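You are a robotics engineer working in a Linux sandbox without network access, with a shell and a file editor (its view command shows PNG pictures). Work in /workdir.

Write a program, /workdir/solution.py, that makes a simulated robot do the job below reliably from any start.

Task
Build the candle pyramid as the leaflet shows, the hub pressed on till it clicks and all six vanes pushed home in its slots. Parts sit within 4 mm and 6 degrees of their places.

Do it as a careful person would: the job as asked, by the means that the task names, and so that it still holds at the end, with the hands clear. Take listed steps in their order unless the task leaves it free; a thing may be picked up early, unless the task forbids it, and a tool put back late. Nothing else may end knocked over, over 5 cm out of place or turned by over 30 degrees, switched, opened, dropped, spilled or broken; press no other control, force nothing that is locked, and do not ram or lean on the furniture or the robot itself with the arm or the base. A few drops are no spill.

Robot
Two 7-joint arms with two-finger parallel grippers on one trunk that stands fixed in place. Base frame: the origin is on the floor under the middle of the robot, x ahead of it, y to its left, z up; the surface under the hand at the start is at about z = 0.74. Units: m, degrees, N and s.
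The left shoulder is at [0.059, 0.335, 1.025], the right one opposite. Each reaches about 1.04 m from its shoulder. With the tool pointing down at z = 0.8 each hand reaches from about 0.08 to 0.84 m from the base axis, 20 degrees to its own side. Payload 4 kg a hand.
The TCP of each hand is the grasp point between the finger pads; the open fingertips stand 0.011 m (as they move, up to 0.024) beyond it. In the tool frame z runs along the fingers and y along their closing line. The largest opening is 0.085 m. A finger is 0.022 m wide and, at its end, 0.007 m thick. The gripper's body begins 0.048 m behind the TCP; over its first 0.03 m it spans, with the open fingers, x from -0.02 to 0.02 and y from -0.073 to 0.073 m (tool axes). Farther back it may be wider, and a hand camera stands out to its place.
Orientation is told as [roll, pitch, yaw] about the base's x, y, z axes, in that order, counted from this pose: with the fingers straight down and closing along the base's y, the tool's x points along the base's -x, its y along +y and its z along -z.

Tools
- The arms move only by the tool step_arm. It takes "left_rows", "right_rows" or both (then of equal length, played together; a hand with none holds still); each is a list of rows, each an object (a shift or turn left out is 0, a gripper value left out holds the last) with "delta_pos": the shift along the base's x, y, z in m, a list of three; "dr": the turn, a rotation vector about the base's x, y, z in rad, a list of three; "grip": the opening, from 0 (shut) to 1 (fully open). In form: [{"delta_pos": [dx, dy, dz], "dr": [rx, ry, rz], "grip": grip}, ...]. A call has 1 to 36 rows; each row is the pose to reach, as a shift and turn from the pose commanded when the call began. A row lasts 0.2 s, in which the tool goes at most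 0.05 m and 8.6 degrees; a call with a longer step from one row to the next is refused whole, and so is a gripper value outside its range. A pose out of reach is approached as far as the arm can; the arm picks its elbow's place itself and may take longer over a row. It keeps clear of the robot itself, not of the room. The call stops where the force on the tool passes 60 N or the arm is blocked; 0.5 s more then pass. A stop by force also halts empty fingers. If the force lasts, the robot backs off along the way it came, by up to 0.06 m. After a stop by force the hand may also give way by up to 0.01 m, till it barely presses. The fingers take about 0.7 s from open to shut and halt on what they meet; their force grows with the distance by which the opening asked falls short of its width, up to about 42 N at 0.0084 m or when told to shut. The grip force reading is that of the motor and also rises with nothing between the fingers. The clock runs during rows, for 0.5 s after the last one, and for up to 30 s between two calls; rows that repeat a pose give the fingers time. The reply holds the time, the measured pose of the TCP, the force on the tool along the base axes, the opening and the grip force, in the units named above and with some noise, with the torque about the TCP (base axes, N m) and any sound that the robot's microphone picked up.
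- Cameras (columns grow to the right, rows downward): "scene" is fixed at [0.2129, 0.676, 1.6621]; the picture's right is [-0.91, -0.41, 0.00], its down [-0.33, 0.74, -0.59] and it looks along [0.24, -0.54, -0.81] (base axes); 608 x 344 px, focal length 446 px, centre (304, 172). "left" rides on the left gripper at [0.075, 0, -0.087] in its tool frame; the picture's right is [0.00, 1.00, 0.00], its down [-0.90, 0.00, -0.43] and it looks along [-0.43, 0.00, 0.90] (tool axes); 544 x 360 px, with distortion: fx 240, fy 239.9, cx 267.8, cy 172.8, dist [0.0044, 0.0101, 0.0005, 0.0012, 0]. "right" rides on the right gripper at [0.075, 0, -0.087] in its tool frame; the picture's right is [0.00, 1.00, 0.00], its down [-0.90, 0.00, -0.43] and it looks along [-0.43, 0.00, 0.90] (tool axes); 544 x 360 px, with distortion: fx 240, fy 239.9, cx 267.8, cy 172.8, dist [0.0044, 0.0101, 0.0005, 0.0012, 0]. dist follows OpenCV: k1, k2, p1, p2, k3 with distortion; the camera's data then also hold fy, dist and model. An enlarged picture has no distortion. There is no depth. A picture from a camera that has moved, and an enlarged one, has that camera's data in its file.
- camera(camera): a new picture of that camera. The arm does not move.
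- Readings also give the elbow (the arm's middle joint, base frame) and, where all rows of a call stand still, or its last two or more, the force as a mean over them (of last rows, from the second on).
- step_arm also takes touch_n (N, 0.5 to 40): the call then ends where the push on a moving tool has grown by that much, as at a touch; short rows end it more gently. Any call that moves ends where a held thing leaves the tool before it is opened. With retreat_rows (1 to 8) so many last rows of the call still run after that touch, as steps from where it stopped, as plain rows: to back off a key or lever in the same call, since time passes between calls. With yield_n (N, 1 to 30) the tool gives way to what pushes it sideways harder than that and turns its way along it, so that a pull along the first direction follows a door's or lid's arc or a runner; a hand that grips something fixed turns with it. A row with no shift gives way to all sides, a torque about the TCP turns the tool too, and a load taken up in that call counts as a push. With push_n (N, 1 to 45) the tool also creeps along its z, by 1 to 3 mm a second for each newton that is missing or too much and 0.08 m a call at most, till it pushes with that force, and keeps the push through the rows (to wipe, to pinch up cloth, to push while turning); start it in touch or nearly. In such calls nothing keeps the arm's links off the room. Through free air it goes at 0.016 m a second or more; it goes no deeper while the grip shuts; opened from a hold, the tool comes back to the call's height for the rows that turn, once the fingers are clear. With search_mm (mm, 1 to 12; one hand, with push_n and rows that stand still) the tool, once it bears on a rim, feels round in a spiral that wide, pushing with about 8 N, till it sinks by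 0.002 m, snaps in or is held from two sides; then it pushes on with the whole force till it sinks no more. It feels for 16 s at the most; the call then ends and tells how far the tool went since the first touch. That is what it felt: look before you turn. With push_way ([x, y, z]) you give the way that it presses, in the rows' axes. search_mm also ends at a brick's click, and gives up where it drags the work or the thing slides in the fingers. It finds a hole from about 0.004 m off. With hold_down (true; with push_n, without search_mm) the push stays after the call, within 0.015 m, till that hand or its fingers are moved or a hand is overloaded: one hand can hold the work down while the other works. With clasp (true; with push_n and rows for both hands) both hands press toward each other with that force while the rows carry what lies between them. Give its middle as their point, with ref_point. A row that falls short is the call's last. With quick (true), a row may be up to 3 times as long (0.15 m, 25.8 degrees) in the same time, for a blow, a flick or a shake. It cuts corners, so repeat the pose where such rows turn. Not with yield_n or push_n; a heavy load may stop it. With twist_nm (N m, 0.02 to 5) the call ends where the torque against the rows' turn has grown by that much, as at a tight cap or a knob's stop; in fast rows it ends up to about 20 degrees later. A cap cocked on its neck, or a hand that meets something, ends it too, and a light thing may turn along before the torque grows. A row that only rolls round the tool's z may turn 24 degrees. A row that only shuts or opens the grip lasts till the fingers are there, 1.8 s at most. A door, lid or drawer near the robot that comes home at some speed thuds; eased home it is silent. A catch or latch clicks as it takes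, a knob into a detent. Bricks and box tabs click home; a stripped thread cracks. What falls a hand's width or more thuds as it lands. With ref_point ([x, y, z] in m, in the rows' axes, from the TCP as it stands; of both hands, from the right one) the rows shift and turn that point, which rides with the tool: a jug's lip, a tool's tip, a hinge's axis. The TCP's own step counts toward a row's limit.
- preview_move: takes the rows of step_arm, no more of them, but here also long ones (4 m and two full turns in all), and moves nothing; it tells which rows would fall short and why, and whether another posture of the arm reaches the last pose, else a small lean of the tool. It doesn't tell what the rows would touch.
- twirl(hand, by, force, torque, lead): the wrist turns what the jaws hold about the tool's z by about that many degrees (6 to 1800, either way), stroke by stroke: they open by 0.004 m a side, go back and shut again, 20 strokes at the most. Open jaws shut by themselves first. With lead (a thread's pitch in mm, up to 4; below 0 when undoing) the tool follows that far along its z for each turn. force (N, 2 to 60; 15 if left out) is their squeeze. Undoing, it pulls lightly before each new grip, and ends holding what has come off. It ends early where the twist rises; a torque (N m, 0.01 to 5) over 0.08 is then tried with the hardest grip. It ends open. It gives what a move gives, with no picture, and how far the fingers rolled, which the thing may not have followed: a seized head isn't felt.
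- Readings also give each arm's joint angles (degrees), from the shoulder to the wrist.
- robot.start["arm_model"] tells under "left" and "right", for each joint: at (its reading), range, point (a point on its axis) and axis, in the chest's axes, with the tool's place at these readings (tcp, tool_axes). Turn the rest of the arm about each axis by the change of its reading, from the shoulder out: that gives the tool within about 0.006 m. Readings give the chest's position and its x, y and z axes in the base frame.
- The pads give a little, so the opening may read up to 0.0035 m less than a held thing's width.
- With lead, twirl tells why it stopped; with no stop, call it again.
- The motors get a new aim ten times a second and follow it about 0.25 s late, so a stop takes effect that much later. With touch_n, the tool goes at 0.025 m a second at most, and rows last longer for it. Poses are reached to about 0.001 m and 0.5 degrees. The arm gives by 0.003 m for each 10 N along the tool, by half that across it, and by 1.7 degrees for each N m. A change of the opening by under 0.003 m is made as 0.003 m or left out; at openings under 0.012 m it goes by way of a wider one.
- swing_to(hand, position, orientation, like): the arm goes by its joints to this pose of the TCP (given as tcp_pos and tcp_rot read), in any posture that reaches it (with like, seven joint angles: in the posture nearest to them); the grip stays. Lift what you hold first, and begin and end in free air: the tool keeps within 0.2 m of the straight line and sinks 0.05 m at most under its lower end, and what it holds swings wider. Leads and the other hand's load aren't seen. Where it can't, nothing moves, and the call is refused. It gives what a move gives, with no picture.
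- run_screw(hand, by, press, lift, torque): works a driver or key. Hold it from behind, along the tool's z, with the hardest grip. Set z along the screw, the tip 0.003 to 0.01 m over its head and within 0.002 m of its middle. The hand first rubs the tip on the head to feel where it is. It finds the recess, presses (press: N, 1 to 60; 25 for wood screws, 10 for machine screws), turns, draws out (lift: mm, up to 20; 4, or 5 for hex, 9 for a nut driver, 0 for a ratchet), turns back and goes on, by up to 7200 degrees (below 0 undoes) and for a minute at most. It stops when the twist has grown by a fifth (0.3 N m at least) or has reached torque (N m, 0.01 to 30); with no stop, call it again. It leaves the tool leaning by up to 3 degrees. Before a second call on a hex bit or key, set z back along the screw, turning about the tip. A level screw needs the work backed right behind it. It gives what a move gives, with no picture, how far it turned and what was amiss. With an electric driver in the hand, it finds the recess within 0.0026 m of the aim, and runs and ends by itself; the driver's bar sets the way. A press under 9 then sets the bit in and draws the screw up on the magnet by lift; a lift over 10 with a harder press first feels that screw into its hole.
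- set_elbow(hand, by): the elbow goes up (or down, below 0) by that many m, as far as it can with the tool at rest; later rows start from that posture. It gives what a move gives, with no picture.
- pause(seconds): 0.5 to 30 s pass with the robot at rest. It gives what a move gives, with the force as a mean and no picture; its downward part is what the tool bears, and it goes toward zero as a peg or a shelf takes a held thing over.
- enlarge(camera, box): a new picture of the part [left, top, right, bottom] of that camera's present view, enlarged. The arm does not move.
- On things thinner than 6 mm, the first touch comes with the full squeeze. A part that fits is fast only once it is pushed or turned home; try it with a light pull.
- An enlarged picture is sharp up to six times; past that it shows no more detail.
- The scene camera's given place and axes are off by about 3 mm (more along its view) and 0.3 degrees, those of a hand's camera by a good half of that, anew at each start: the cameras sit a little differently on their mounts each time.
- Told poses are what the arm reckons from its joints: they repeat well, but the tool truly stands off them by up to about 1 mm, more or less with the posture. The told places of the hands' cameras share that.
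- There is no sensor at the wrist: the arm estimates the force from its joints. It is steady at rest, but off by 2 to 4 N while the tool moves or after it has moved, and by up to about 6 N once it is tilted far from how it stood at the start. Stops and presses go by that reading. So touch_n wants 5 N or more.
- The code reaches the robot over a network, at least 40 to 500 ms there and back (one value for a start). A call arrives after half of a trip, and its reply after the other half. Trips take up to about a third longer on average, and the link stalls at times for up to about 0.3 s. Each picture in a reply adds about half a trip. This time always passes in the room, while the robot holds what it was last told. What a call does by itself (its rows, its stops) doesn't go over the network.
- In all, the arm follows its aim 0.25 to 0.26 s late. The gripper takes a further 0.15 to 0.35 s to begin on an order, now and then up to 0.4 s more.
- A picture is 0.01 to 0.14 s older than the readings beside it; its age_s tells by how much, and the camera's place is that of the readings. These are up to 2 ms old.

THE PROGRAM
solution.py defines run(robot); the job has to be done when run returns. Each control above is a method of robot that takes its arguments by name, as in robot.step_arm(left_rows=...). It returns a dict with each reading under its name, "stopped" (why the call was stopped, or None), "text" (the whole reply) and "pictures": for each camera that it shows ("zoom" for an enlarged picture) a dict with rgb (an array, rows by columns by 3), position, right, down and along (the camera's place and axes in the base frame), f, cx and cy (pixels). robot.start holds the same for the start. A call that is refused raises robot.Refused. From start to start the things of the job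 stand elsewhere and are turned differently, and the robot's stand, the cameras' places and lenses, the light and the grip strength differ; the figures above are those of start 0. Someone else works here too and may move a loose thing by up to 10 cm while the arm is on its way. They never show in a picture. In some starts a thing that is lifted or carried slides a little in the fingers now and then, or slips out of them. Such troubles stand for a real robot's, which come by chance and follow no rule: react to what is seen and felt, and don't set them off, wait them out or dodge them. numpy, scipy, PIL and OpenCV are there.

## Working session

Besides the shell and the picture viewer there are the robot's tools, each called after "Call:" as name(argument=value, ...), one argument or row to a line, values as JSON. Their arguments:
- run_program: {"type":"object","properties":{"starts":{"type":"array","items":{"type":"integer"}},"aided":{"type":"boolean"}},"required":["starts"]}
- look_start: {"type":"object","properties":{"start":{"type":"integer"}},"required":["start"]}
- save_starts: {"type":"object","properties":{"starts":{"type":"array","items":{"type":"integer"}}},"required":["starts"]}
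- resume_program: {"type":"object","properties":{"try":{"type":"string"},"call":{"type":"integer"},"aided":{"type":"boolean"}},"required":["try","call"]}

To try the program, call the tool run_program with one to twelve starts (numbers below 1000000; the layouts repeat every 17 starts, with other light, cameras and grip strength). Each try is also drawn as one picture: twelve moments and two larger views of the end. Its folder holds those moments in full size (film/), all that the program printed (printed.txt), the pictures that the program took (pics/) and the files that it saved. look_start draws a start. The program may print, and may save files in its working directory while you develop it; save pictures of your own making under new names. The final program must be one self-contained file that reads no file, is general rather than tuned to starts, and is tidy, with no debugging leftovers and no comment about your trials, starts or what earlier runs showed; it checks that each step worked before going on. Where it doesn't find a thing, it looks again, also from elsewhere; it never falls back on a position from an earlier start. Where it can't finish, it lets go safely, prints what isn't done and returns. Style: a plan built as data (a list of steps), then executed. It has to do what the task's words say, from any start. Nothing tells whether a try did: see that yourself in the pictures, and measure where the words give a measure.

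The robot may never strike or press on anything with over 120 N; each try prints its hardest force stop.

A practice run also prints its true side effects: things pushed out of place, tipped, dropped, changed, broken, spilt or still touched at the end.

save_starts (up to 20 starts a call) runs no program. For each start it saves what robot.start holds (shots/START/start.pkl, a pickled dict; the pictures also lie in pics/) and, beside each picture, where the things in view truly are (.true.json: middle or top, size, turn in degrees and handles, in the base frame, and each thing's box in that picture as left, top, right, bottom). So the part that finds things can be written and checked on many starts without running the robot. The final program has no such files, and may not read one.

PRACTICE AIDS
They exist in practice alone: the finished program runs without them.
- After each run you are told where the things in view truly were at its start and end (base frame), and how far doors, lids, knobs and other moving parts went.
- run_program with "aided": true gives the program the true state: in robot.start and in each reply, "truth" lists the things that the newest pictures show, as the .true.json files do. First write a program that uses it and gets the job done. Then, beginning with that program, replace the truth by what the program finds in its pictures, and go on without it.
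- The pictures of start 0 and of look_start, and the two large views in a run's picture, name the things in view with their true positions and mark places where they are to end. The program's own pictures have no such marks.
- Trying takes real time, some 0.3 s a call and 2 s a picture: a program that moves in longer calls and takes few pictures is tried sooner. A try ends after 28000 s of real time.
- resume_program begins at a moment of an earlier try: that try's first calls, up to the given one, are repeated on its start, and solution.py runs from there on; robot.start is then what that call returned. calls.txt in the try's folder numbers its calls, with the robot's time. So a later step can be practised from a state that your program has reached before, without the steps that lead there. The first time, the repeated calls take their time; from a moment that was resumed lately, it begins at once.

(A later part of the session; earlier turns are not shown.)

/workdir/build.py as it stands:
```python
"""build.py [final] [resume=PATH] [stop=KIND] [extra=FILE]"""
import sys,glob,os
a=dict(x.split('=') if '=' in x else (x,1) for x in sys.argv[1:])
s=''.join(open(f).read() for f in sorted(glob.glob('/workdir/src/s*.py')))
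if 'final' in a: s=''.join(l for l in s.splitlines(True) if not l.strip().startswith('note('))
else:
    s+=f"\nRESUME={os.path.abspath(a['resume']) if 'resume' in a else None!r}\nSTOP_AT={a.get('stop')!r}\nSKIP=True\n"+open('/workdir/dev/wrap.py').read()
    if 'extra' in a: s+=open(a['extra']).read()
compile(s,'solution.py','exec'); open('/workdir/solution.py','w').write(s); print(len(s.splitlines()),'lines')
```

```bash
cd /workdir && cat src/s6_cell.py; cat dev/wrap.py
```

```text
# ---------------------------------------------------------------- moving and looking

# Places of the left camera for a look over the whole table (x, y, z, yaw, lean); the right one mirrors them.
SURVEY = [(0.48, 0.55, 1.22, 90, 25), (0.48, 0.2, 1.22, 90, 25), (0.54, 0.25, 1.2, 30, 5), (0.33, 0.22, 1.22, 0, 5)]
# Yaw and lean of the looks at the base from which the cameras' errors on their mounts are found.
CALIBRATION = [(0, 0), (90, 35), (120, 0), (240, 0)]
FURNITURE = ("leaflet", "post tray", "vane tray", "base")
SEEN, WELL_SEEN = 0.3, 0.5


def leaning(yaw, lean):
    """The tool's orientation at that yaw, with the fingers leant toward the camera's side."""
    return turn("z", yaw) @ FINGERS_DOWN @ turn("y", lean)


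def backed(pose, distance):
    """The tool drawn back along its fingers."""
    return pose @ shift(0, 0, -distance)


class Cell:
    """The two arms, and the things on the table as far as they have been seen."""

    def __init__(self, robot):
        self.robot = robot
        self.arms = [Arm(robot.start, side) for side in ("left", "right")]
        self.things, self.decoys, self.room, self.heard = [], [], None, ""
        self.rng, self.overviews, self.failures, self.surveyed = np.random.default_rng(1), 0, 0, False

    def call(self, name, **arguments):
        try:
            reply = getattr(self.robot, name)(**arguments)
        except self.robot.Refused as refusal:
            raise Trouble(f"{name} was refused: {refusal}") from None
        for arm in self.arms:
            if arm.side + "_tcp_pos" in reply:
                arm.read(reply)
        self.heard += str(reply.get("heard", ""))
        return reply

    def other(self, arm):
        return self.arms[arm is self.arms[0]]

    def first(self, kind):
        for thing in self.things:
            if thing.kind == kind:
                return thing
        raise Trouble(f"the {kind} is missing")

    def without(self, *things):
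        return [thing for thing in self.things if thing not in things]

    def relocate(self, thing, pose):
        """Moves a thing in the model, with all that it carries."""
        change, thing.pose = pose @ inverse(thing.pose), pose
        for arm in self.arms:
            if arm.held is thing:
                arm.grip = inverse(arm.pose) @ pose
        for rider in self.things:
            if rider.host is thing:
                self.relocate(rider, change @ rider.pose)

    # ---- moving

    def step(self, moves, **options):
        """One call of rows, given as poses for each arm that moves."""
        rows = {arm.side + "_rows": [dict(zip(("delta_pos", "dr"), np.array(between(arm.pose, pose)).tolist()))
                                     for pose in poses] for arm, poses in moves.items()}
        return self.call("step_arm", **rows, **options)

    def play(self, arm, route):
        """Follows a route through free air."""
        for first in range(0, len(route.rows), 21):
            chunk = route.rows[first:first + 21]
            stop = self.step({arm: chunk})["stopped"]
            by, rotation = between(arm.pose, chunk[-1])
            if stop or length(by) > 0.008 or length(rotation) > 0.06:
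                raise Trouble(f"the {arm.side} hand did not get through: {stop}")

    def slide(self, arm, goal, stride=0.015, **options):
        """Goes straight to a pose nearby, and tells whether something stopped the hand."""
        return bool(self.step({arm: [*path(arm.pose, goal, stride=stride)[1::2], goal]}, **options)["stopped"])

    def steer(self, arm, goal):
        """Goes to a pose nearby more closely than one move does."""
        for _ in range(4):
            if length((arm.pose - goal)[:3, 3]) > 0.00035:
                self.slide(arm, goal)

    def route(self, arm, goal):
        return find_route(arm, arm.pose, arm.joints, goal, arm.outline(), self.without(arm.held), self.other(arm).body())

    def travel(self, arm, goal):
        route = self.route(arm, goal)
        if not route:
            raise Trouble(f"the {arm.side} hand finds no free way")
        self.play(arm, route)

    def set_fingers(self, arm, opening):
        self.call("step_arm", **{arm.side + "_rows": [{"grip": float(min(opening / WIDEST, 1))}]})

    def park(self, arm):
        """Takes the hand out of the way, and the arm back to a posture that leaves all joints room."""
        if length(arm.pose[:3, 3] - arm.park[:3, 3]) > 0.01:
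            goals = [arm.park, moved(arm.pose, arm.park[:3, 3] - arm.pose[:3, 3]), moved(arm.pose, UP * (1.12 - arm.pose[2, 3]))]
            route = next(filter(None, (self.route(arm, goal) for goal in goals)), None)
            if not route:
                self.slide(arm, moved(arm.pose, UP * 0.04), touch_n=12)
                raise Trouble(f"the {arm.side} hand finds no way out")
            self.play(arm, route)
        if np.abs(np.degrees(arm.joints) - PARK_JOINTS).max() > 25:
            self.swing_home(arm)

    def swing_home(self, arm):
        angles = Rotation.from_matrix((arm.park @ FINGERS_DOWN)[:3, :3]).as_euler("xyz", degrees=True)
        self.call("swing_to", hand=arm.side, position=arm.park[:3, 3].tolist(), orientation=angles.tolist(),
                  like=PARK_JOINTS.tolist())

    # ---- looking

    def look(self, arm, points=None):
        """A picture of the hand's camera, enlarged round the points."""
        size = np.array(arm.lens["rgb"].shape[1::-1])
        low, high = np.zeros(2), size
        if points is not None:
            local = carry(inverse(arm.pose @ arm.mount), points)
            pixels = np.clip([arm.lens["cx"], arm.lens["cy"]] + arm.lens["f"] * local[:, :2] / local[:, 2:].clip(0.02), 0, size)
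            span = size * np.clip(np.max((np.ptp(pixels, axis=0) + 24) / size), 1 / 6, 1)
            low = np.clip((pixels.min(axis=0) + pixels.max(axis=0) - span) / 2, 0, size - span)
            high = low + span
        reply = self.call("enlarge", camera=arm.side, box=[int(round(edge)) for edge in (*low, *high)])
        hands = [Thing("hand", hand.pose, hand_shape(hand.opening)) for hand in self.arms]
        return View(reply["pictures"]["zoom"], arm.side, arm.camera_error, hands)

    def aimed(self, arm, target, distance, yaw, lean):
        """The tool's pose from which the camera sees the target clear of the fingers."""
        camera = leaning(yaw, lean) @ arm.mount
        return moved(leaning(yaw, lean), target - distance * unit(camera[:3, 2] - 0.3 * camera[:3, 1]) - camera[:3, 3])

    def peer(self, arm, thing, margin, earlier):
        """The earlier views of a thing and a close one from another side, if the camera can get there."""
        middle, partner = thing.middle(), self.other(arm)
        distances = np.array([0.17, 0.24, 0.32]) + thing.shape.reach
        poses = np.array([self.aimed(arm, middle, *setting)
                          for setting in itertools.product(distances, range(0, 360, 30), (-25, -5, 45, 70))])
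        eyes, spheres = (poses @ arm.mount)[:, :3, 3], placed(poses, arm.outline())
        costs = arm.strain(poses) + 5 * np.linalg.norm(eyes - middle, axis=1)
        costs += [length(between(arm.pose, pose)[1]) / 3 for pose in poses]
        costs += 100 * (np.minimum(gaps(spheres, self.things), between_bodies(spheres, partner.body())) < 0.025)
        for view in earlier:
            costs += 8 * (unit(eyes - middle) @ unit(view.camera[:3, 3] - middle) - 0.75).clip(0) / 0.25
        spots = carry(thing.pose, thing.shape.surface(thing.shape.reach / 3)[0])
        screens = self.without(thing) + [Thing("hand", partner.pose, hand_shape(partner.opening))]
        order = sorted(np.argsort(costs)[:40], key=lambda k: costs[k] + 4 * hidden(spots, eyes[k], screens).mean())
        route = next(filter(None, (self.route(arm, poses[k]) for k in order[:12])), None)
        if not route:
            return earlier
        self.play(arm, route)
        around = np.concatenate([thing.corners() + offset for offset in np.r_[np.eye(3), -np.eye(3)] * margin])
        return [*earlier, self.look(arm, around)]

    def look_round(self, thing, margin, earlier=()):
        """The earlier views of a thing and two more, by the nearest hand that is free."""
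        arm = min((arm for arm in self.arms if not arm.held), key=lambda arm: length(arm.points[1] - thing.middle()))
        self.park(self.other(arm))
        views = self.peer(arm, thing, margin, self.peer(arm, thing, margin, earlier))
        if not views:
            raise Trouble(f"no camera gets near the {thing.kind}")
        return views

    def overview(self):
        """Wide views of the whole table by each hand that is free, from other places each time."""
        views, scatter = [], min(self.overviews, 2) / 2 * np.array([0.07, 0.08, 0.02, 25, 8])
        self.overviews += 1
        for arm in self.arms:
            self.park(arm)
        for arm in self.arms:
            if not arm.held:
                self.set_fingers(arm, WIDEST)
                for x, y, z, yaw, lean in SURVEY + scatter * self.rng.uniform(-1, 1, (len(SURVEY), 5)):
                    pose = leaning(arm.sign * yaw, lean)
                    route = self.route(arm, moved(pose, [x, arm.sign * y, z] - (pose @ arm.mount)[:3, 3]))
                    if route:
                        self.play(arm, route)
                        views.append(self.look(arm))
                self.park(arm)
        return views

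    def measure(self, thing, views, loose, reach=0.005, or_else=()):
        """Fits a thing anew, from other poses as well if it fits poorly, and tells whether it was there."""
        others = self.without(thing)
        best = fit(thing.shape, thing.pose, views, loose, others, reach)
        for pose in or_else if best.quality < WELL_SEEN else ():
            match = fit(thing.shape, pose, views, loose, others, reach)
            best = match if match.quality > best.quality + 0.05 else best
        if best.quality >= SEEN:
            self.relocate(thing, best.pose)
        return best.quality >= SEEN

    def locate(self, thing, views):
        """Finds a thing in wide views, and takes what it carries along in the model."""
        riders = [rider for rider in self.things if rider.host is thing or (rider.built and thing.kind == "base")]
        load = [(rider.shape, inverse(thing.pose) @ rider.pose) for rider in riders if not rider.built]
        known = self.without(thing, *riders)
        guesses = search(thing.kind, views, self.room, known + self.decoys, load)
        if not guesses:
            self.decoys = []
            raise Trouble(f"no {thing.kind} is to be seen")
        if thing.kind in FURNITURE:
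            fits = [fit(thing.shape, pose, views, freedom([4, 4, 0.5], [0.1, 0.1, 2], pose), known, 0.012)
                    for pose in (thing.pose, *guesses[:6])]
            guesses = [max(fits, key=lambda match: match.quality + 0.03 * (match is fits[0])).pose]
        if thing.kind == "base":
            guesses = sorted((guesses[0] @ turn("z", yaw) for yaw in range(0, 360, 90)),
                             key=lambda pose: angle(pose[:3, 0], thing.pose[:3, 0]))
        self.relocate(thing, guesses[0])
        thing.sure = thing.kind in FURNITURE

    def spot(self, kind, views):
        """Adds a thing of a kind that the views show and that is not known yet, with what is kept on it."""
        thing = Thing(kind, np.eye(4))
        self.things += [Thing(name, pose, host=thing) for name, pose in KEPT.get(kind, ())]
        self.locate(thing, views)
        self.things.append(thing)

    def inspect(self, thing):
        """Finds out from close by how a loose thing lies. One that is not there is struck from the model."""
        views, others = [], self.without(thing)
        for _ in range(2):
            views = self.look_round(thing, 0.025, views)
            guesses = search(thing.kind, views, self.room, others)
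            match = identify(thing.kind, guesses[:1] + [thing.pose] + guesses[1:], views, others)
            if not guesses or match.quality >= WELL_SEEN:
                break
            thing.pose = match.pose
        if match.quality < (SEEN if guesses else WELL_SEEN):
            self.things.remove(thing)
            self.decoys = self.decoys[-2:] + [thing]
            raise Trouble(f"the {thing.kind} is not where it seemed to be")
        if length(match.pose[:3, 3] - thing.pose[:3, 3]) > 0.01:
            thing.host = None
        thing.pose, thing.sure = match.pose, True

    def calibrate(self, views):
        """Finds each camera's error on its mount from looks at the base, and corrects the views for it."""
        base, looks = self.first("base"), {}
        for arm in self.arms:
            looks[arm.side] = []
            for yaw, lean in CALIBRATION:
                route = self.route(arm, self.aimed(arm, base.middle(), 0.38, arm.sign * yaw, lean))
                if route:
                    self.play(arm, route)
                    looks[arm.side].append(self.look(arm, base.corners()))
            self.park(arm)
        base.pose, errors = mounting_errors(base.pose, looks)
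        for arm in self.arms:
            arm.camera_error = errors[arm.side]
        for view in views:
            view.camera = view.told @ errors[view.side]

    def survey(self):
        """Finds all that is on the table."""
        for arm in self.arms:
            self.slide(arm, moved(arm.pose, UP * max(1.08 - arm.pose[2, 3], 0)), stride=0.04)
            self.swing_home(arm)
        views, self.things = self.overview(), []
        self.room = Room(views)
        for kind in (*FURNITURE, "hub", "turntable", "tree", "skep"):
            self.spot(kind, views)
        self.calibrate(views)
        for thing in self.things:
            if thing.kind in KEPT:
                self.measure(thing, views, freedom([2, 2, 0.5], [0.1, 0.1, 1], thing.pose))
        self.surveyed = True


# ================= dev wrapper
import pickle, time, os, traceback
np.set_printoptions(precision=2, suppress=True, linewidth=200)
_T0 = time.process_time(); _S = dict(calls=0, t=0.0, views=0, fits=[], robot=None)
def note(*a):
    with open('log.txt', 'a') as f: print(f"[{_S['calls']} {_S['t']:.0f}s c{time.process_time()-_T0:.0f}]", *a, file=f)
def show(T): return f"{T[:3,3]*1000} tilt {angle(T[:3,2],UP):.1f}@{heading(T[:3,2]):.0f} yaw {heading(T[:3,0]):.1f}"
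def _kind(shape): return next((k for k, v in SHAPES.items() if v is shape), '?')
_call = Cell.call
def _logged_call(self, name, **a):
    _S['calls'] += 1
    r = _call(self, name, **a); _S['t'] = r.get('time', _S['t']); _S['last'] = {**_S['last'], **{k: v for k, v in r.items() if 'times;' not in k and 'stopped in' not in k}}
    if name != 'enlarge':
        sides = [s for s in ('left', 'right') if s + '_rows' in a or a.get('hand') == s]
        opts = {k: v for k, v in a.items() if not k.endswith('_rows') and k not in ('position', 'orientation', 'like', 'push_way')}
        snd = [l for l in r['text'].splitlines() if any(w in l.lower() for w in ('heard', 'felt', 'search'))]
        for s in sides:
            rows = a.get(s + '_rows', [])
            note('.', name, s, len(rows), rows[0].get('grip', '') if rows else '', opts or '', r[s + '_tcp_pos'], r[s + '_tcp_rot'], 'F', r[s + '_ft_force'], 'w', r[s + '_gripper_width'], 'q', np.round(r[s + '_joint angles']).astype(int), (r['stopped'] or '')[:90], *snd)
    return r
Cell.call = _logged_call
_look = Cell.look
def _logged_look(self, arm, points=None):
    v = _look(self, arm, points)
    for h, a in zip(v.hands, self.arms): h.opening = a.opening
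    v.n = _S['calls']; v.truth = _S['last'].get('truth'); return v
Cell.look = _logged_look
def _keep(tag, kind, start, m, views, others):
    by, ro = between(start, m.pose); c = SHAPES[kind].middle
    note(tag, kind, 'q %.2f n %d' % (m.quality, m.count), 'views', [v.n for v in views], 'moved', (carry(m.pose, c) - carry(start, c)) * 1000, np.degrees(ro), '->', show(m.pose))
    _S['fits'].append(dict(tag=tag, kind=kind, start=start, pose=m.pose, q=m.quality, call=_S['calls'], others=[(t.kind, t.pose) for t in others if t.kind in SHAPES],
        views=[dict(n=v.n, side=v.side, camera=v.camera, told=v.told, f=v.f, centre=v.centre, hands=[(h.pose, h.opening) for h in v.hands]) for v in views]))
_depth = [0]
def _wrapfit(name):
    f = globals()[name]
    def g(*a, **k):
        _depth[0] += 1
        try: m = f(*a, **k)
        finally: _depth[0] -= 1
        if not _depth[0]:
            if name == 'fit' and _S.get('many') is not None: _S['many'].append((a, m))
            elif name == 'fit': _keep(name, _kind(a[0]), a[1], m, a[2], a[4] if len(a) > 4 else ())
            elif name == 'identify': _keep(name, a[0], a[1][0], m, a[2], a[3])
            elif name == 'fit_turned': _keep(name, a[0], a[1], m, a[2], a[4])
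            else: note(name, show(m[0]), {s: np.r_[e[:3, 3] * 1000, np.degrees(between(np.eye(4), e)[1])] for s, e in m[1].items()})
        return m
    globals()[name] = g
for _n in ('fit', 'identify', 'fit_turned', 'mounting_errors'): _wrapfit(_n)
_search = search
def search(kind, *a):
    r = _search(kind, *a); note('search', kind, len(r), *([show(r[0])] if r else [])); return r
_Trouble_init = Trouble.__init__
def _trouble(self, *a): Exception.__init__(self, *a); note('TROUBLE', *a, '| in', ' < '.join(x.name for x in traceback.extract_stack()[-2::-1] if x.name not in ('g', '_logged_step', '_logged_call'))[:60])
Trouble.__init__ = _trouble
def _state(b):
    ix = lambda t: b.things.index(t) if t in b.things else None
    return dict(start=_S['start'], room=b.room.__dict__, call=_S['calls'], things=[dict(kind=t.kind, pose=t.pose, host=ix(t.host), built=t.built, sure=t.sure) for t in b.things],
                arms=[dict(held=ix(a.held), grip=a.grip, width=a.width, camera_error=a.camera_error) for a in b.arms], reading={k: v for k, v in _S['last'].items() if k not in ('pictures', 'truth')})
def _restore(b, st):
    b.room = Room.__new__(Room); b.room.__dict__ = st.get('room') or dict(gains=st['gains'], corner=np.array([.24, -.675])); b.things = [Thing(t['kind'], t['pose']) for t in st['things']]
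    for t, d in zip(b.things, st['things']): t.host, t.built, t.sure = None if d['host'] is None else b.things[d['host']], d['built'], d['sure']
    for a, d in zip(b.arms, st['arms']):
        a.held, a.grip, a.width, a.camera_error = None if d['held'] is None else b.things[d['held']], d['grip'], d['width'], d['camera_error']; a.read(st['reading'])
    b.surveyed = True; b.overviews = 1
_carry_out = Builder.carry_out
def _logged_step(self, step):
    pickle.dump(_state(self), open(f"state_{_S['calls']}.pkl", 'wb')); note('===== STEP', step.kind)
    if step.kind == STOP_AT: raise SystemExit
    return _carry_out(self, step)
Builder.carry_out = _logged_step
class _Proxy:
    def __init__(s, robot, start): s._r, s.start = robot, start
    def __getattr__(s, n): return getattr(s._r, n)
_run = run
def run(robot):
    global PLAN
    _S['start'] = _S['last'] = robot.start
    if RESUME:
        st = pickle.load(open(RESUME, 'rb')); _S['start'] = st['start']; _S['calls'] = st['call']; _S['last'] = st['reading']
        robot = _Proxy(robot, st['start']); Cell.survey = lambda self: _restore(self, st)
    try: _run(robot)
    except SystemExit: pass
    except Exception: note(traceback.format_exc()); print(traceback.format_exc().splitlines()[-1][-150:])
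    finally: pickle.dump(_S['fits'], open('fits.pkl', 'wb')); note('END')
def _wrapmany(name):
    f = getattr(Builder, name)
    def g(self, *a, **k):
        _S['many'] = []
        try: return f(self, *a, **k)
        finally:
            many, _S['many'] = _S['many'], None
            if name == 'gauge_rotor' and many: many = many[1:] or many
            if many:
                x, m = max(many, key=lambda p: p[1].quality); _keep(f'{name}[{len(many)}]', _kind(x[0]) if _kind(x[0]) != '?' else 'hub', many[0][0][1], m, x[2], x[4])
    setattr(Builder, name, g)
for _n in ('find_in_hand', 'gauge_rotor'): _wrapmany(_n)
_grasp = Builder.grasp
def _logged_grasp(self, arm, part, grasp):
    note('GRASP', arm.side, part.kind, show(part.pose), 'lean %.0f' % angle((part.pose @ grasp.pose)[:3, 2], -UP), 'vs axis %.0f' % angle(grasp.pose[:3, 2], -UP), 'cost %.1f room %.0f' % (grasp.cost, grasp.room * 1000)); return _grasp(self, arm, part, grasp)
Builder.grasp = _logged_grasp
_recover = Builder.recover
def _logged_recover(self, let_down):
    pickle.dump(_state(self), open(f"state_{_S['calls']}.pkl", 'wb')); note('RECOVER', let_down); return _recover(self, let_down)
Builder.recover = _logged_recover
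```

```bash
cd /workdir && cat dev/st.py dev/fake.py dev/p1.py dev/sm.py dev/lg.sh dev/lf.sh dev/vt.py; python3 build.py resume=runs/020_start15/state_341.pkl; python3 -m pyflakes solution.py 2>/dev/null | head
```

```text
"""helpers: load a saved state into a Builder without a robot; top view drawing"""
import sys,glob,os,pickle
_src=''.join(open(f).read() for f in sorted(glob.glob('/workdir/src/s*.py')))+"\nRESUME=None\nSTOP_AT=None\nSKIP=True\n"+open('/workdir/dev/wrap.py').read()
open('/tmp/st_src.py','w').write(_src); exec(compile(_src,'/tmp/st_src.py','exec'))
from meas import save
VERB=[0]
def note(*a):
    if VERB[0]: print(*a)
class _R:
    class Refused(Exception): pass
def state(run,n=None,pat=None):
    d='/workdir/runs/'+run
    if pat:
        import re
        l=[l for l in open(d+'/log.txt') if pat in l][0]; n=min(k for k in (int(f.split('_')[-1][:-4]) for f in glob.glob(d+'/state_*.pkl')) if k>=int(re.match(r'\[(\d+)',l)[1]))
    st=pickle.load(open(f'{d}/state_{n}.pkl','rb')); r=_R(); r.start=st['start']; b=Builder(r); _restore(b,st); return b
PAL=dict(wood=(120,80,50),brass=(200,170,60),beech=(220,180,120),fir=(30,110,70),steel=(200,200,210),leaf=(70,170,40),bark=(80,40,20),straw=(230,200,90),wax=(250,210,60),red=(200,40,40),maple=(240,210,170),veneer=(250,240,210),paper=(250,250,250))
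def top(b,spheres=None,box=(0.15,0.95,-0.72,0.72),res=0.002,label=''):
    im=np.full((int((box[1]-box[0])/res),int((box[3]-box[2])/res),3),(125,145,105),np.uint8)
    px=lambda p:np.c_[(box[3]-p[:,1])/res,(box[1]-p[:,0])/res]
    S=[(carry(t.pose,s.corners),s.colour) for t in b.things for s in t.shape.solids]
    for c,col in sorted(S,key=lambda x:x[0][:,2].max()): cv2.fillConvexPoly(im,cv2.convexHull(np.rint(px(c)).astype(np.int32)),PAL.get(col,(0,0,0)))
    if spheres is not None:
        for s in spheres: cv2.circle(im,tuple(np.rint(px(s[None])[0]).astype(int)),int(s[3]/res),(0,0,255),1)
    cv2.putText(im,label,(4,16),0,0.55,(0,0,0),2); return im
"""offline planner test: python3 fake.py STATE.pkl ... (vision is stubbed)"""
import sys,glob,os,pickle
src=''.join(open(f).read() for f in sorted(glob.glob('/workdir/src/s*.py')))+"\nRESUME=None\nSTOP_AT=None\nSKIP=True\n"+open('/workdir/dev/wrap.py').read()
open('/tmp/fake_src.py','w').write(src); exec(compile(src,'/tmp/fake_src.py','exec'))
class Fake:
    class Refused(Exception): pass
    def __init__(s,st):
        s.start=st['start']; s.r=dict(st['reading']); s.arms={h:Arm(s.start,h) for h in('left','right')}; s.t=0; s.b=None
        for a in s.arms.values(): a.read(s.r)
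    def reply(s,stop=None):
        for h,a in s.arms.items():
            s.r[h+'_tcp_pos']=a.pose[:3,3].round(4).tolist(); s.r[h+'_tcp_rot']=Rotation.from_matrix((a.pose@FINGERS_DOWN)[:3,:3]).as_euler('xyz',degrees=True).round(2).tolist()
            s.r[h+'_joint angles']=np.degrees(a.joints).tolist(); s.r[h+'_gripper_width']=a.opening
        return dict(s.r,stopped=stop,text='',time=s.t)
    def step_arm(s,touch_n=None,**k):
        stop=None
        for h,a in s.arms.items():
            rows=k.get(h+'_rows')
            if not rows: continue
            assert len(rows)<=36
            P=[moved(a.pose,np.array(r.get('delta_pos',[0,0,0.])),r.get('dr',[0,0,0])) for r in rows]
            for p,q in zip([a.pose]+P,P):
                by,ro=between(p,q); assert length(by)<=0.05 and length(ro)<=np.radians(8.6),(by,ro)
            s.t+=0.2*len(rows)+0.7
            if 'grip' in rows[0]:
                g=rows[0]['grip']; a.opening=g*WIDEST if g else s.b.closing
            m=s.b.arms[h=='right']
            if touch_n and m.held is not None and hasattr(s.b,'fake_stop'): P=s.b.fake_stop(m,P)
            fine=[x for p,q in zip([a.pose]+P,P) for x in (blend(p,q,.5),q)]
            f=a.follow(a.joints,fine)
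            if f is None: stop='cannot follow'
            else: a.joints,a.pose=f[0],P[-1]
        return s.reply(stop)
    def pause(s,seconds): s.t+=seconds; return s.reply()
    def swing_to(s,hand,position,orientation,like):
        a=s.arms[hand]; a.joints=np.radians(like); a.pose=a.posture(a.joints)[0]; s.t+=2; return s.reply()
class V: n=0
def fake_look(self,arm,points=None):
    v=V(); v.camera=arm.pose@arm.mount; _S['views']+=1; return v
Cell.look=fake_look
Cell.measure=lambda *a,**k:True
def _ins(self,thing): self.look_round(thing,0.02); thing.sure=True
Cell.inspect=_ins
Builder.true_up=lambda self,host:self.look_round(host,0.005)
_g=Builder.grasp
def _grasp(self,arm,part,grasp,*a,**k):
    self.closing=grasp.width; note('GRASP',arm.side,part.kind,show(part.pose),'tool',show(part.pose@grasp.pose@FINGERS_DOWN)); return _g(self,arm,part,grasp,*a,**k)
Builder.grasp=_grasp
def trial(st):
    _S.update(start=st['start'],last=st['reading'],calls=0,views=0); f=Fake(st); b=Builder(f); f.b=b; _restore(b,st); t0=time.time()
    for i,step in enumerate(PLAN[sum(t.built for t in b.things):]):
        try: _carry_out(b,step)
        except Trouble as e: return f'FAIL {i} {step.kind}: {e}'
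    return f'ok sim {f.t:.0f}s cpu {time.time()-t0:.0f}s calls {_S["calls"]} views {_S["views"]}'
if __name__=='__main__':
    files=[os.path.abspath(f) for f in sys.argv[1:]]
    os.makedirs('/tmp/fake',exist_ok=True); os.chdir('/tmp/fake')
    if os.path.exists('log.txt'): os.remove('log.txt')
    for f in files: print(f[-30:],trial(pickle.load(open(f,'rb'))),flush=True)
from st import *
import time
for s,pat in ((11,'no grasp'),(12,'no grasp'),(13,'no grasp'),(16,'no grasp')):
    b=state(f'020_start{s}',pat=pat); step=b.to_do()[0]; part=b.first(step.kind); print('==',s,step.kind)
    for arm in b.arms:
        t0=time.time(); us=b.usable(arm,step,part); print(arm.side,'usable',[round(g.cost,1) for g in us])
        options=[(gi,yi,g._replace(pose=own@g.pose)) for gi,g in enumerate(us) for yi,own in enumerate(ROUND)]
        tools=np.array([part.pose@g.pose for _,_,g in options]); st=arm.strain(tools)
        gap=gaps(placed(tools,hand_spheres(us[0].width+ROOM_TO_GRASP)),b.things)
        ok=[(round(g.cost+st[k],1),gi,yi*15,round(gap[k]*1000,1)) for k,(gi,yi,g) in enumerate(options) if gap[k]>0.0005]
        print(' clear',len(ok),sorted(ok)[:8])
        P=list(b.picks(arm,[part],us)); print(' picks',[round(p[0],1) for p in P],'%.1fs'%(time.time()-t0))
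        for cost,part,grasp,lifted,joints in P[:3]:
            pl=list(itertools.islice(b.placements(arm,step,grasp,*b.choices(step,part)),6)); print('   placements',[round(c,1) for _,c in pl], bool(b.way_to_seat(arm,step,grasp,*b.choices(step,part),lifted,joints,b.other(arm).parked)))
"""sm.py RUNPREFIX: one short summary per start"""
import sys,glob,re,numpy as np
for pre in sys.argv[1:]:
  for d in sorted(glob.glob(f'/workdir/runs/{pre}*'),key=lambda s:int(s.split('start')[1])):
    L=open(d+'/log.txt').read().splitlines(); step='survey'; out=[]; vanes=[]; last=None; worst={}; push=[]; n=0
    num=lambda s:[float(x) for x in re.findall(r'-?\d+\.?\d*',s)]
    for l in L+['[] ===== STEP end']:
        head=re.sub(r' c\d+\]',']',l.split('] ')[0]+']'); body=l.split('] ',1)[-1]
        if '===== STEP' in l:
            if last is not None: vanes.append('%.1f/%d'%(last,max(push or [0]))); last=None; push=[]
            step=l.split()[-1]
        elif body.startswith('TROUBLE'): out.append(f'   {head} {step}: {body[8:130]}')
        elif 'heard' in l and 'snap' not in l and body.startswith('.'): out.append(f'   {head} {step}: '+l[l.index('heard'):][:30])
        elif body.startswith('vane rel'): last=num(body)[0]
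        elif body.startswith('press'): push.append(num(body)[1])
        elif body.startswith('left at'):
            v=num(body); w=worst.setdefault(step,[0,0,0]); worst[step]=[max(w[0],np.hypot(*v[:2])),max(w[1],v[2],key=abs),max(w[2],v[3])]
        elif body.startswith('touch ') and num(body)[2]>4: out.append(f'   {head} {body}')
        elif 'Error' in l: out.append('   '+l[:150])
    end=[l for l in L if l.endswith('END')]
    print(d.split('/')[-1],end[-1].split(']')[0]+']' if end else 'unfinished','vanes',' '.join(vanes),'|',' '.join(f'{k[:4]} {a:.1f},{b:.1f},{c:.0f}°' for k,(a,b,c) in worst.items()))
    if out: print('\n'.join(out[:14]))
#!/bin/bash
# lg.sh RUN [from-pattern] : condensed log
grep -v '\] \. ' /workdir/runs/$1/log.txt | grep -v '^  ' | grep -v '^$' | sed -n "/${2:-===== STEP}/,\$p" | sed -E 's/ c[0-9]+\]/]/; s/views \[[0-9, ]*\] //; s/ +/ /g; s/\[ /[/g' | cut -c1-${3:-150}
#!/bin/bash
sed -E 's/ c[0-9]+\]/]/; s/ q \[[-0-9 ]*\]//; s/views \[[0-9, ]*\] //; s/ +/ /g; s/\[ /[/g; s/step_arm //; s/the force on the tool changed.*/TOUCH/' /workdir/runs/$1/log.txt | sed -n "/${2:-.}/,${3:-\$}p" | cut -c1-190
import re,sys
for r in sys.argv[1:]:
  out=[]
  for l in open(f'/workdir/runs/{r}/log.txt'):
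    b=l.split('] ',1)[-1]
    n=[float(x) for x in re.findall(r'-?\d+\.?\d*',b)]
    if b.startswith('vane rel'): out.append('('+' '.join('%.1f'%x for x in n[:3])+')')
    elif b.startswith('press'): out.append('%.0f:%.0f'%(n[0],n[1]))
    elif b.startswith(('TROUBLE','TRY','seat y','=====')): out.append('\n'+b[:50].strip())
  print(' '.join(out)[:6000])
2224 lines
```

Call:
resume_program(
  try="020_start15",
  call=341,
)

```text
start 15: the program ran to its end; ended at 1321 s after 450 calls; force stops 0; side effects: none; picture: runs/022_start15/film.png
truly, at the start (base frame, m): pyramid base middle [0.544, 0.031, 0.758], turned -87.0 degrees; pyramid turntable middle [0.683, 0.423, 0.844], turned -91.0 degrees; skep figure middle [0.357, 0.044, 0.762], turned -148.0 degrees; apple tree figure middle [0.36, 0.105, 0.773], turned -12.0 degrees; turned post middle [0.495, 0.45, 0.844], turned -103.0 degrees; beeswax candle middle [0.413, 0.47, 0.79], turned -103.0 degrees; turned post middle [0.481, 0.388, 0.844], turned -103.0 degrees; beeswax candle middle [0.398, 0.407, 0.79], turned -103.0 degrees; turned post middle [0.466, 0.326, 0.844], turned -103.0 degrees; beeswax candle middle [0.383, 0.345, 0.79], turned -103.0 degrees; turned post middle [0.451, 0.263, 0.844], turned -103.0 degrees; beeswax candle middle [0.368, 0.283, 0.79], turned -103.0 degrees; pyramid cross middle [0.559, -0.301, 0.77], turned -81.0 degrees; pyramid vane middle [0.446, -0.216, 0.771], turned -81.0 degrees; pyramid vane middle [0.466, -0.339, 0.771], turned -81.0 degrees; pyramid vane middle [0.4, -0.223, 0.771], turned -81.0 degrees
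truly, at the end (base frame, m): pyramid base middle [0.545, 0.031, 0.758], turned -87.0 degrees; pyramid turntable middle [0.545, 0.031, 0.862], turned -28.0 degrees; skep figure middle [0.572, 0.017, 0.805], turned -120.0 degrees; apple tree figure middle [0.519, 0.046, 0.815], turned 103.0 degrees; turned post middle [0.541, 0.099, 0.845], turned -147.0 degrees; turned post middle [0.478, 0.027, 0.845], turned -57.0 degrees; beeswax candle middle [0.487, -0.035, 0.793], turned 108.0 degrees; turned post middle [0.613, 0.035, 0.845], turned -102.0 degrees; beeswax candle middle [0.479, 0.089, 0.794], turned 3.0 degrees; turned post middle [0.549, -0.036, 0.845], turned -86.0 degrees; beeswax candle middle [0.612, -0.028, 0.793], turned -86.0 degrees; pyramid cross middle [0.546, 0.032, 0.926], turned -87.0 degrees; pyramid vane middle [0.603, -0.002, 0.961], turned -30.0 degrees; pyramid vane middle [0.546, -0.035, 0.961], turned -90.0 degrees; pyramid vane middle [0.488, 0.064, 0.961], turned 150.0 degrees; pyramid vane middle [0.603, 0.065, 0.961], turned 30.0 degrees
Given up: the hub is not where it was.
```

```bash
cd /workdir && python3 dev/vt.py 022_start15; python3 dev/sm.py 022; dev/lg.sh 022_start15 | tail -40
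```

```text
===== STEP vane 
TRY 0.0 [20.52 -0.29 -0.3 ] 11:0 8:2 7:5 5:7 3:10 (13.0 -0.1 0.2) 17:0 18:2 15:4 11:5 11:8 10:12 10:15 7:18 -5:10 (0.1 -0.4 0.1) 
===== STEP vane 
TRY 0.0 [20.29 -0.21  0.32] 11:0 8:-0 7:3 6:7 5:8 -0:7 (9.7 0.3 0.1) 14:0 14:3 13:8 13:11 12:14 12:18 6:17 -4:11 (-0.1 -0.1 -0.1) 
===== STEP vane 
TRY 0.0 [20.37 -0.71  0.34] 11:0 8:-0 6:2 5:5 5:9 -1:5 (8.6 0.2 0.1) 12:0 12:4 11:8 9:9 9:14 8:18 6:19 4:19 -4:16 (-0.2 -0.2 -0.1) 
===== STEP vane 
TRY 0.0 [20.65 -0.61  0.46] 11:0 8:1 6:1 6:3 2:6 0:7 (9.9 0.3 0.0) 14:0 14:2 13:3 12:9 12:14 11:18 8:17 -3:12 (0.0 -0.2 -0.1) 
===== STEP vane 
TRY 0.0 [20.81 -0.55  0.18] 11:0 8:0 7:3 6:7 5:11 (14.8 -0.3 0.2) 
TRY 1.2 [20.08  0.1   1.39] 11:0 6:-1 3:-0 1:2 1:2 (10.8 -0.1 0.3) 15:0 10:-1 7:-1 7:1 7:6 6:9 5:15 2:17 0:16 (1.5 -0.2 0.0) 5:0 2:-1 0:-0 (-0.6 0.5 -0.8) 
===== STEP vane 
TRY 0.0 [20.82  0.29  0.39] 11:0 8:1 7:2 6:5 5:7 -2:4 (7.6 0.2 -0.1) 12:0 8:2 8:5 8:9 8:12 5:14 2:14 0:14 (3.0 -0.1 0.2) 7:0 6:4 6:8 7:12 6:18 6:24 6:29 6:37 (1.5 0.0 0.0) 5:0 5:9 5:16 5:22 5:28 5:35 4:41 4:42 4:42 (0.1 -0.3 -0.1) 
TROUBLE the hub is not where it was | in gauge_rot 
TROUBLE the hub is not where it was | in gauge_rot 
TROUBLE the hub is not where it was | in gauge_rot 
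TROUBLE the hub is not where it was | in gauge_rot 
TROUBLE the hub is not where it was | in gauge_rot 
TROUBLE the hub is not where it was | in gauge_rot 
TROUBLE the hub is not where it was | in gauge_rot
022_start15 [791 1321s c15] vanes 0.1/17 -0.1/18 -0.2/19 0.0/18 -0.6/16 0.1/42 | 
   [752 1249s] vane: the hub is not where it was | in gauge_rotor < take_knob < line_up < work < run < run < <modu
   [758 1260s] vane: the hub is not where it was | in gauge_rotor < take_knob < line_up < work < run < run < <modu
   [764 1270s] vane: the hub is not where it was | in gauge_rotor < take_knob < line_up < work < run < run < <modu
   [770 1282s] vane: the hub is not where it was | in gauge_rotor < take_knob < line_up < work < run < run < <modu
   [776 1293s] vane: the hub is not where it was | in gauge_rotor < take_knob < line_up < work < run < run < <modu
   [782 1304s] vane: the hub is not where it was | in gauge_rotor < take_knob < line_up < work < run < run < <modu
   [788 1314s] vane: the hub is not where it was | in gauge_rotor < take_knob < line_up < work < run < run < <modu
[731 1219s] fit vane q 0.38 n 392 moved [1.95 -0.68 2.56] [-1.79 1.91 1.82] -> [520.08 20.77 962.39] tilt 47.2@118 yaw -148.6
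[731 1219s] vane rel [1.46 0.02 0. ] [0.68 -0.3 0.75] 0.72
[734 1224s] press 5.0 mm 0.0 N side 0.0 hub [-0.2 5.7 0.2]
[735 1225s] press 5.2 mm 9.0 N side 6.9 hub [-1.1 6.1 0.1]
[736 1226s] press 5.1 mm 15.8 N side 14.9 hub [-1.3 6.8 0.1]
[737 1228s] press 5.2 mm 22.5 N side 20.2 hub [-1.1 7.3 0.1]
[738 1229s] press 4.8 mm 27.9 N side 24.3 hub [-1.6 8.4 0. ]
[739 1230s] press 4.6 mm 35.3 N side 28.8 hub [-2. 8.4 0.1]
[740 1231s] press 4.4 mm 40.9 N side 32.4 hub [-2.1 9.3 0. ]
[741 1232s] press 3.7 mm 41.7 N side 35.4 hub [-3.4 9.7 0. ]
[742 1233s] press 3.8 mm 42.3 N side 32.0 hub [-2.6 10.3 -0.1]
[743 1235s] eased [1.5 -5.9 0.8] [-1.3 -3.4 2.4] [-3.2 10.3 0.1]
[746 1236s] fit hub q 0.74 n 248 moved [-2.74 4.7 0.21] [-1.25 -0.51 1.52] -> [543.53 39.18 949.77] tilt 3.0@104 yaw -148.9
[746 1236s] fit vane q 0.67 n 294 moved [-0.13 0.42 0.6 ] [-0.89 0.58 -0.3 ] -> [532.25 33.26 961.96] tilt 48.4@119 yaw -149.2
[746 1236s] fit vane q 0.67 n 294 moved [4.87 3.43 0.51] [-0.84 0.59 -0.31] -> [532.12 33.16 961.98] tilt 48.3@119 yaw -149.2
[746 1236s] fit vane q 0.46 n 391 moved [1.51 0.38 1.86] [-0.71 0.86 -0.23] -> [523.58 27.07 963.28] tilt 48.1@119 yaw -149.1
[746 1236s] fit vane q 0.43 n 384 moved [-0.54 1.97 -0.53] [0.15 -0.56 -1.77] -> [517.14 24.33 962.53] tilt 48.0@119 yaw -150.7
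[746 1236s] vane rel [0.08 -0.29 -0.1 ] [0.41 -0.86 0.49] 0.67
[752 1249s] TROUBLE the hub is not where it was | in gauge_rotor < take_knob < line_up < work < run < run < <modu
[752 1249s] gauge_rotor[1] hub q 0.14 n 153 moved [0.76 -2.63 0.08] [0.01 0.05 -0.23] -> [544.26 36.55 949.85] tilt 3.0@103 yaw -149.1
[752 1249s] RECOVER False
[758 1260s] TROUBLE the hub is not where it was | in gauge_rotor < take_knob < line_up < work < run < run < <modu
[758 1260s] gauge_rotor[1] hub q 0.15 n 152 moved [0.71 -2.96 0.13] [0.04 0.06 -0.14] -> [544.22 36.24 949.9 ] tilt 3.0@103 yaw -149.0
[758 1260s] RECOVER False
[764 1270s] TROUBLE the hub is not where it was | in gauge_rotor < take_knob < line_up < work < run < run < <modu
[764 1270s] gauge_rotor[1] hub q 0.16 n 151 moved [0.86 -2.98 0.11] [0.02 0.06 -0.19] -> [544.36 36.21 949.88] tilt 3.0@103 yaw -149.1
[764 1270s] RECOVER False
[770 1282s] TROUBLE the hub is not where it was | in gauge_rotor < take_knob < line_up < work < run < run < <modu
[770 1282s] gauge_rotor[1] hub q 0.17 n 151 moved [1.18 -3.79 0.15] [0.07 0.01 -0.23] -> [544.71 35.42 949.92] tilt 2.9@104 yaw -149.1
[770 1282s] RECOVER True
[776 1293s] TROUBLE the hub is not where it was | in gauge_rotor < take_knob < line_up < work < run < run < <modu
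[776 1293s] gauge_rotor[1] hub q 0.14 n 151 moved [1.15 -3.44 0.15] [0.03 0.01 -0.1 ] -> [544.68 35.75 949.92] tilt 3.0@104 yaw -149.0
[776 1293s] RECOVER False
[782 1304s] TROUBLE the hub is not where it was | in gauge_rotor < take_knob < line_up < work < run < run < <modu
[782 1304s] gauge_rotor[1] hub q 0.13 n 151 moved [0.85 -2.32 0.09] [0.01 0.06 -0.25] -> [544.35 36.87 949.86] tilt 3.0@102 yaw -149.1
[782 1304s] RECOVER False
[788 1314s] TROUBLE the hub is not where it was | in gauge_rotor < take_knob < line_up < work < run < run < <modu
[788 1314s] gauge_rotor[1] hub q 0.11 n 151 moved [1.73 -2.4 0.11] [0.01 0.05 0.02] -> [545.25 36.78 949.88] tilt 3.0@103 yaw -148.9
[788 1314s] RECOVER True
[791 1321s] END
```

View /workdir/runs/022_start15/film.png

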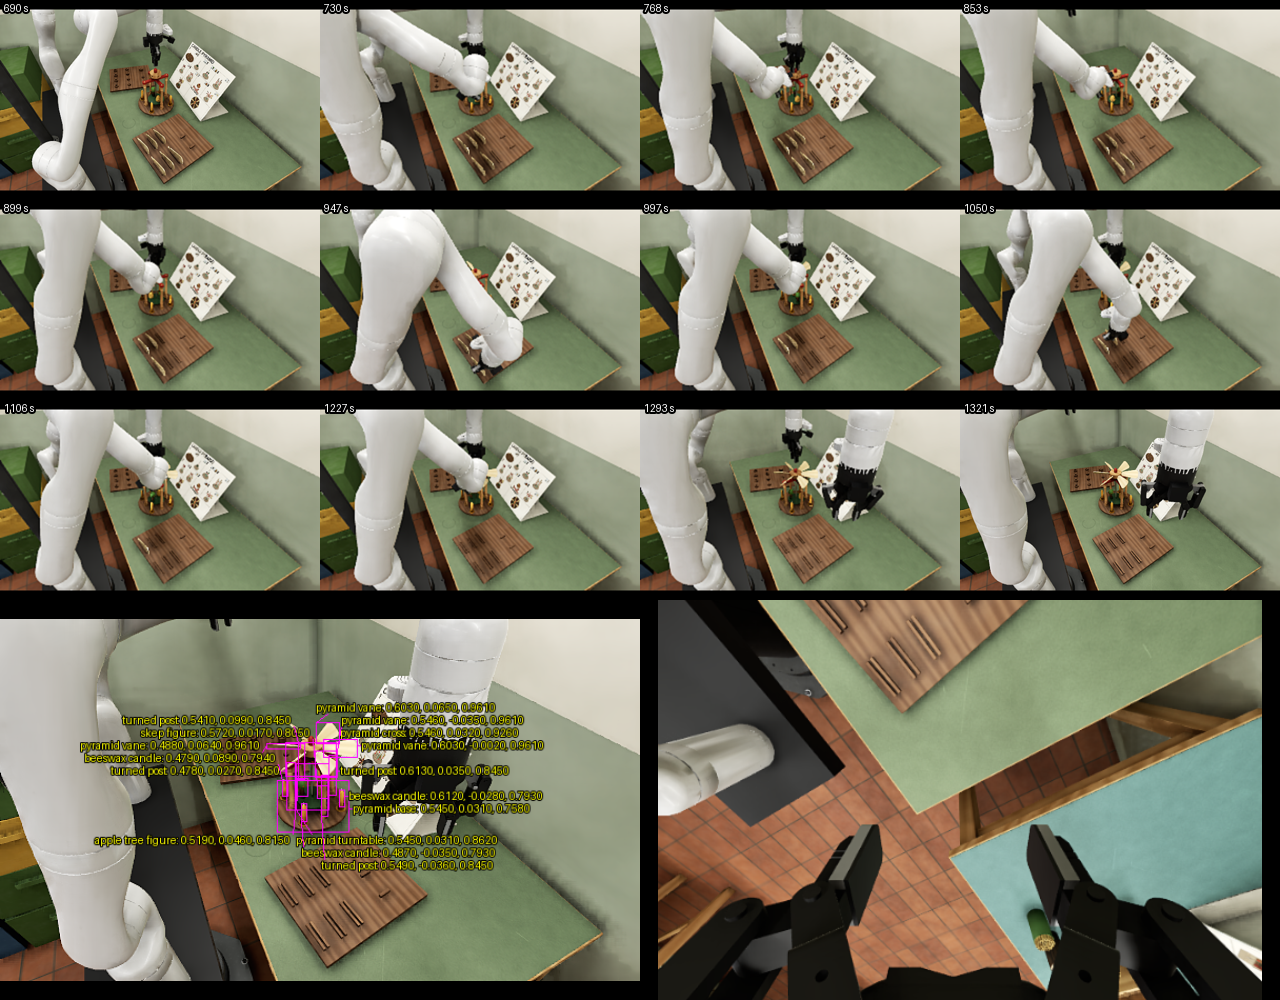

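```bash
cd /workdir && dev/lf.sh 022_start15 '^\[70[0-9] ' '^\[752' | grep -v 'fit vane' | cut -c1-150 | head -120
```

```text
sed: -e expression #1, char 15: unexpected ','
```

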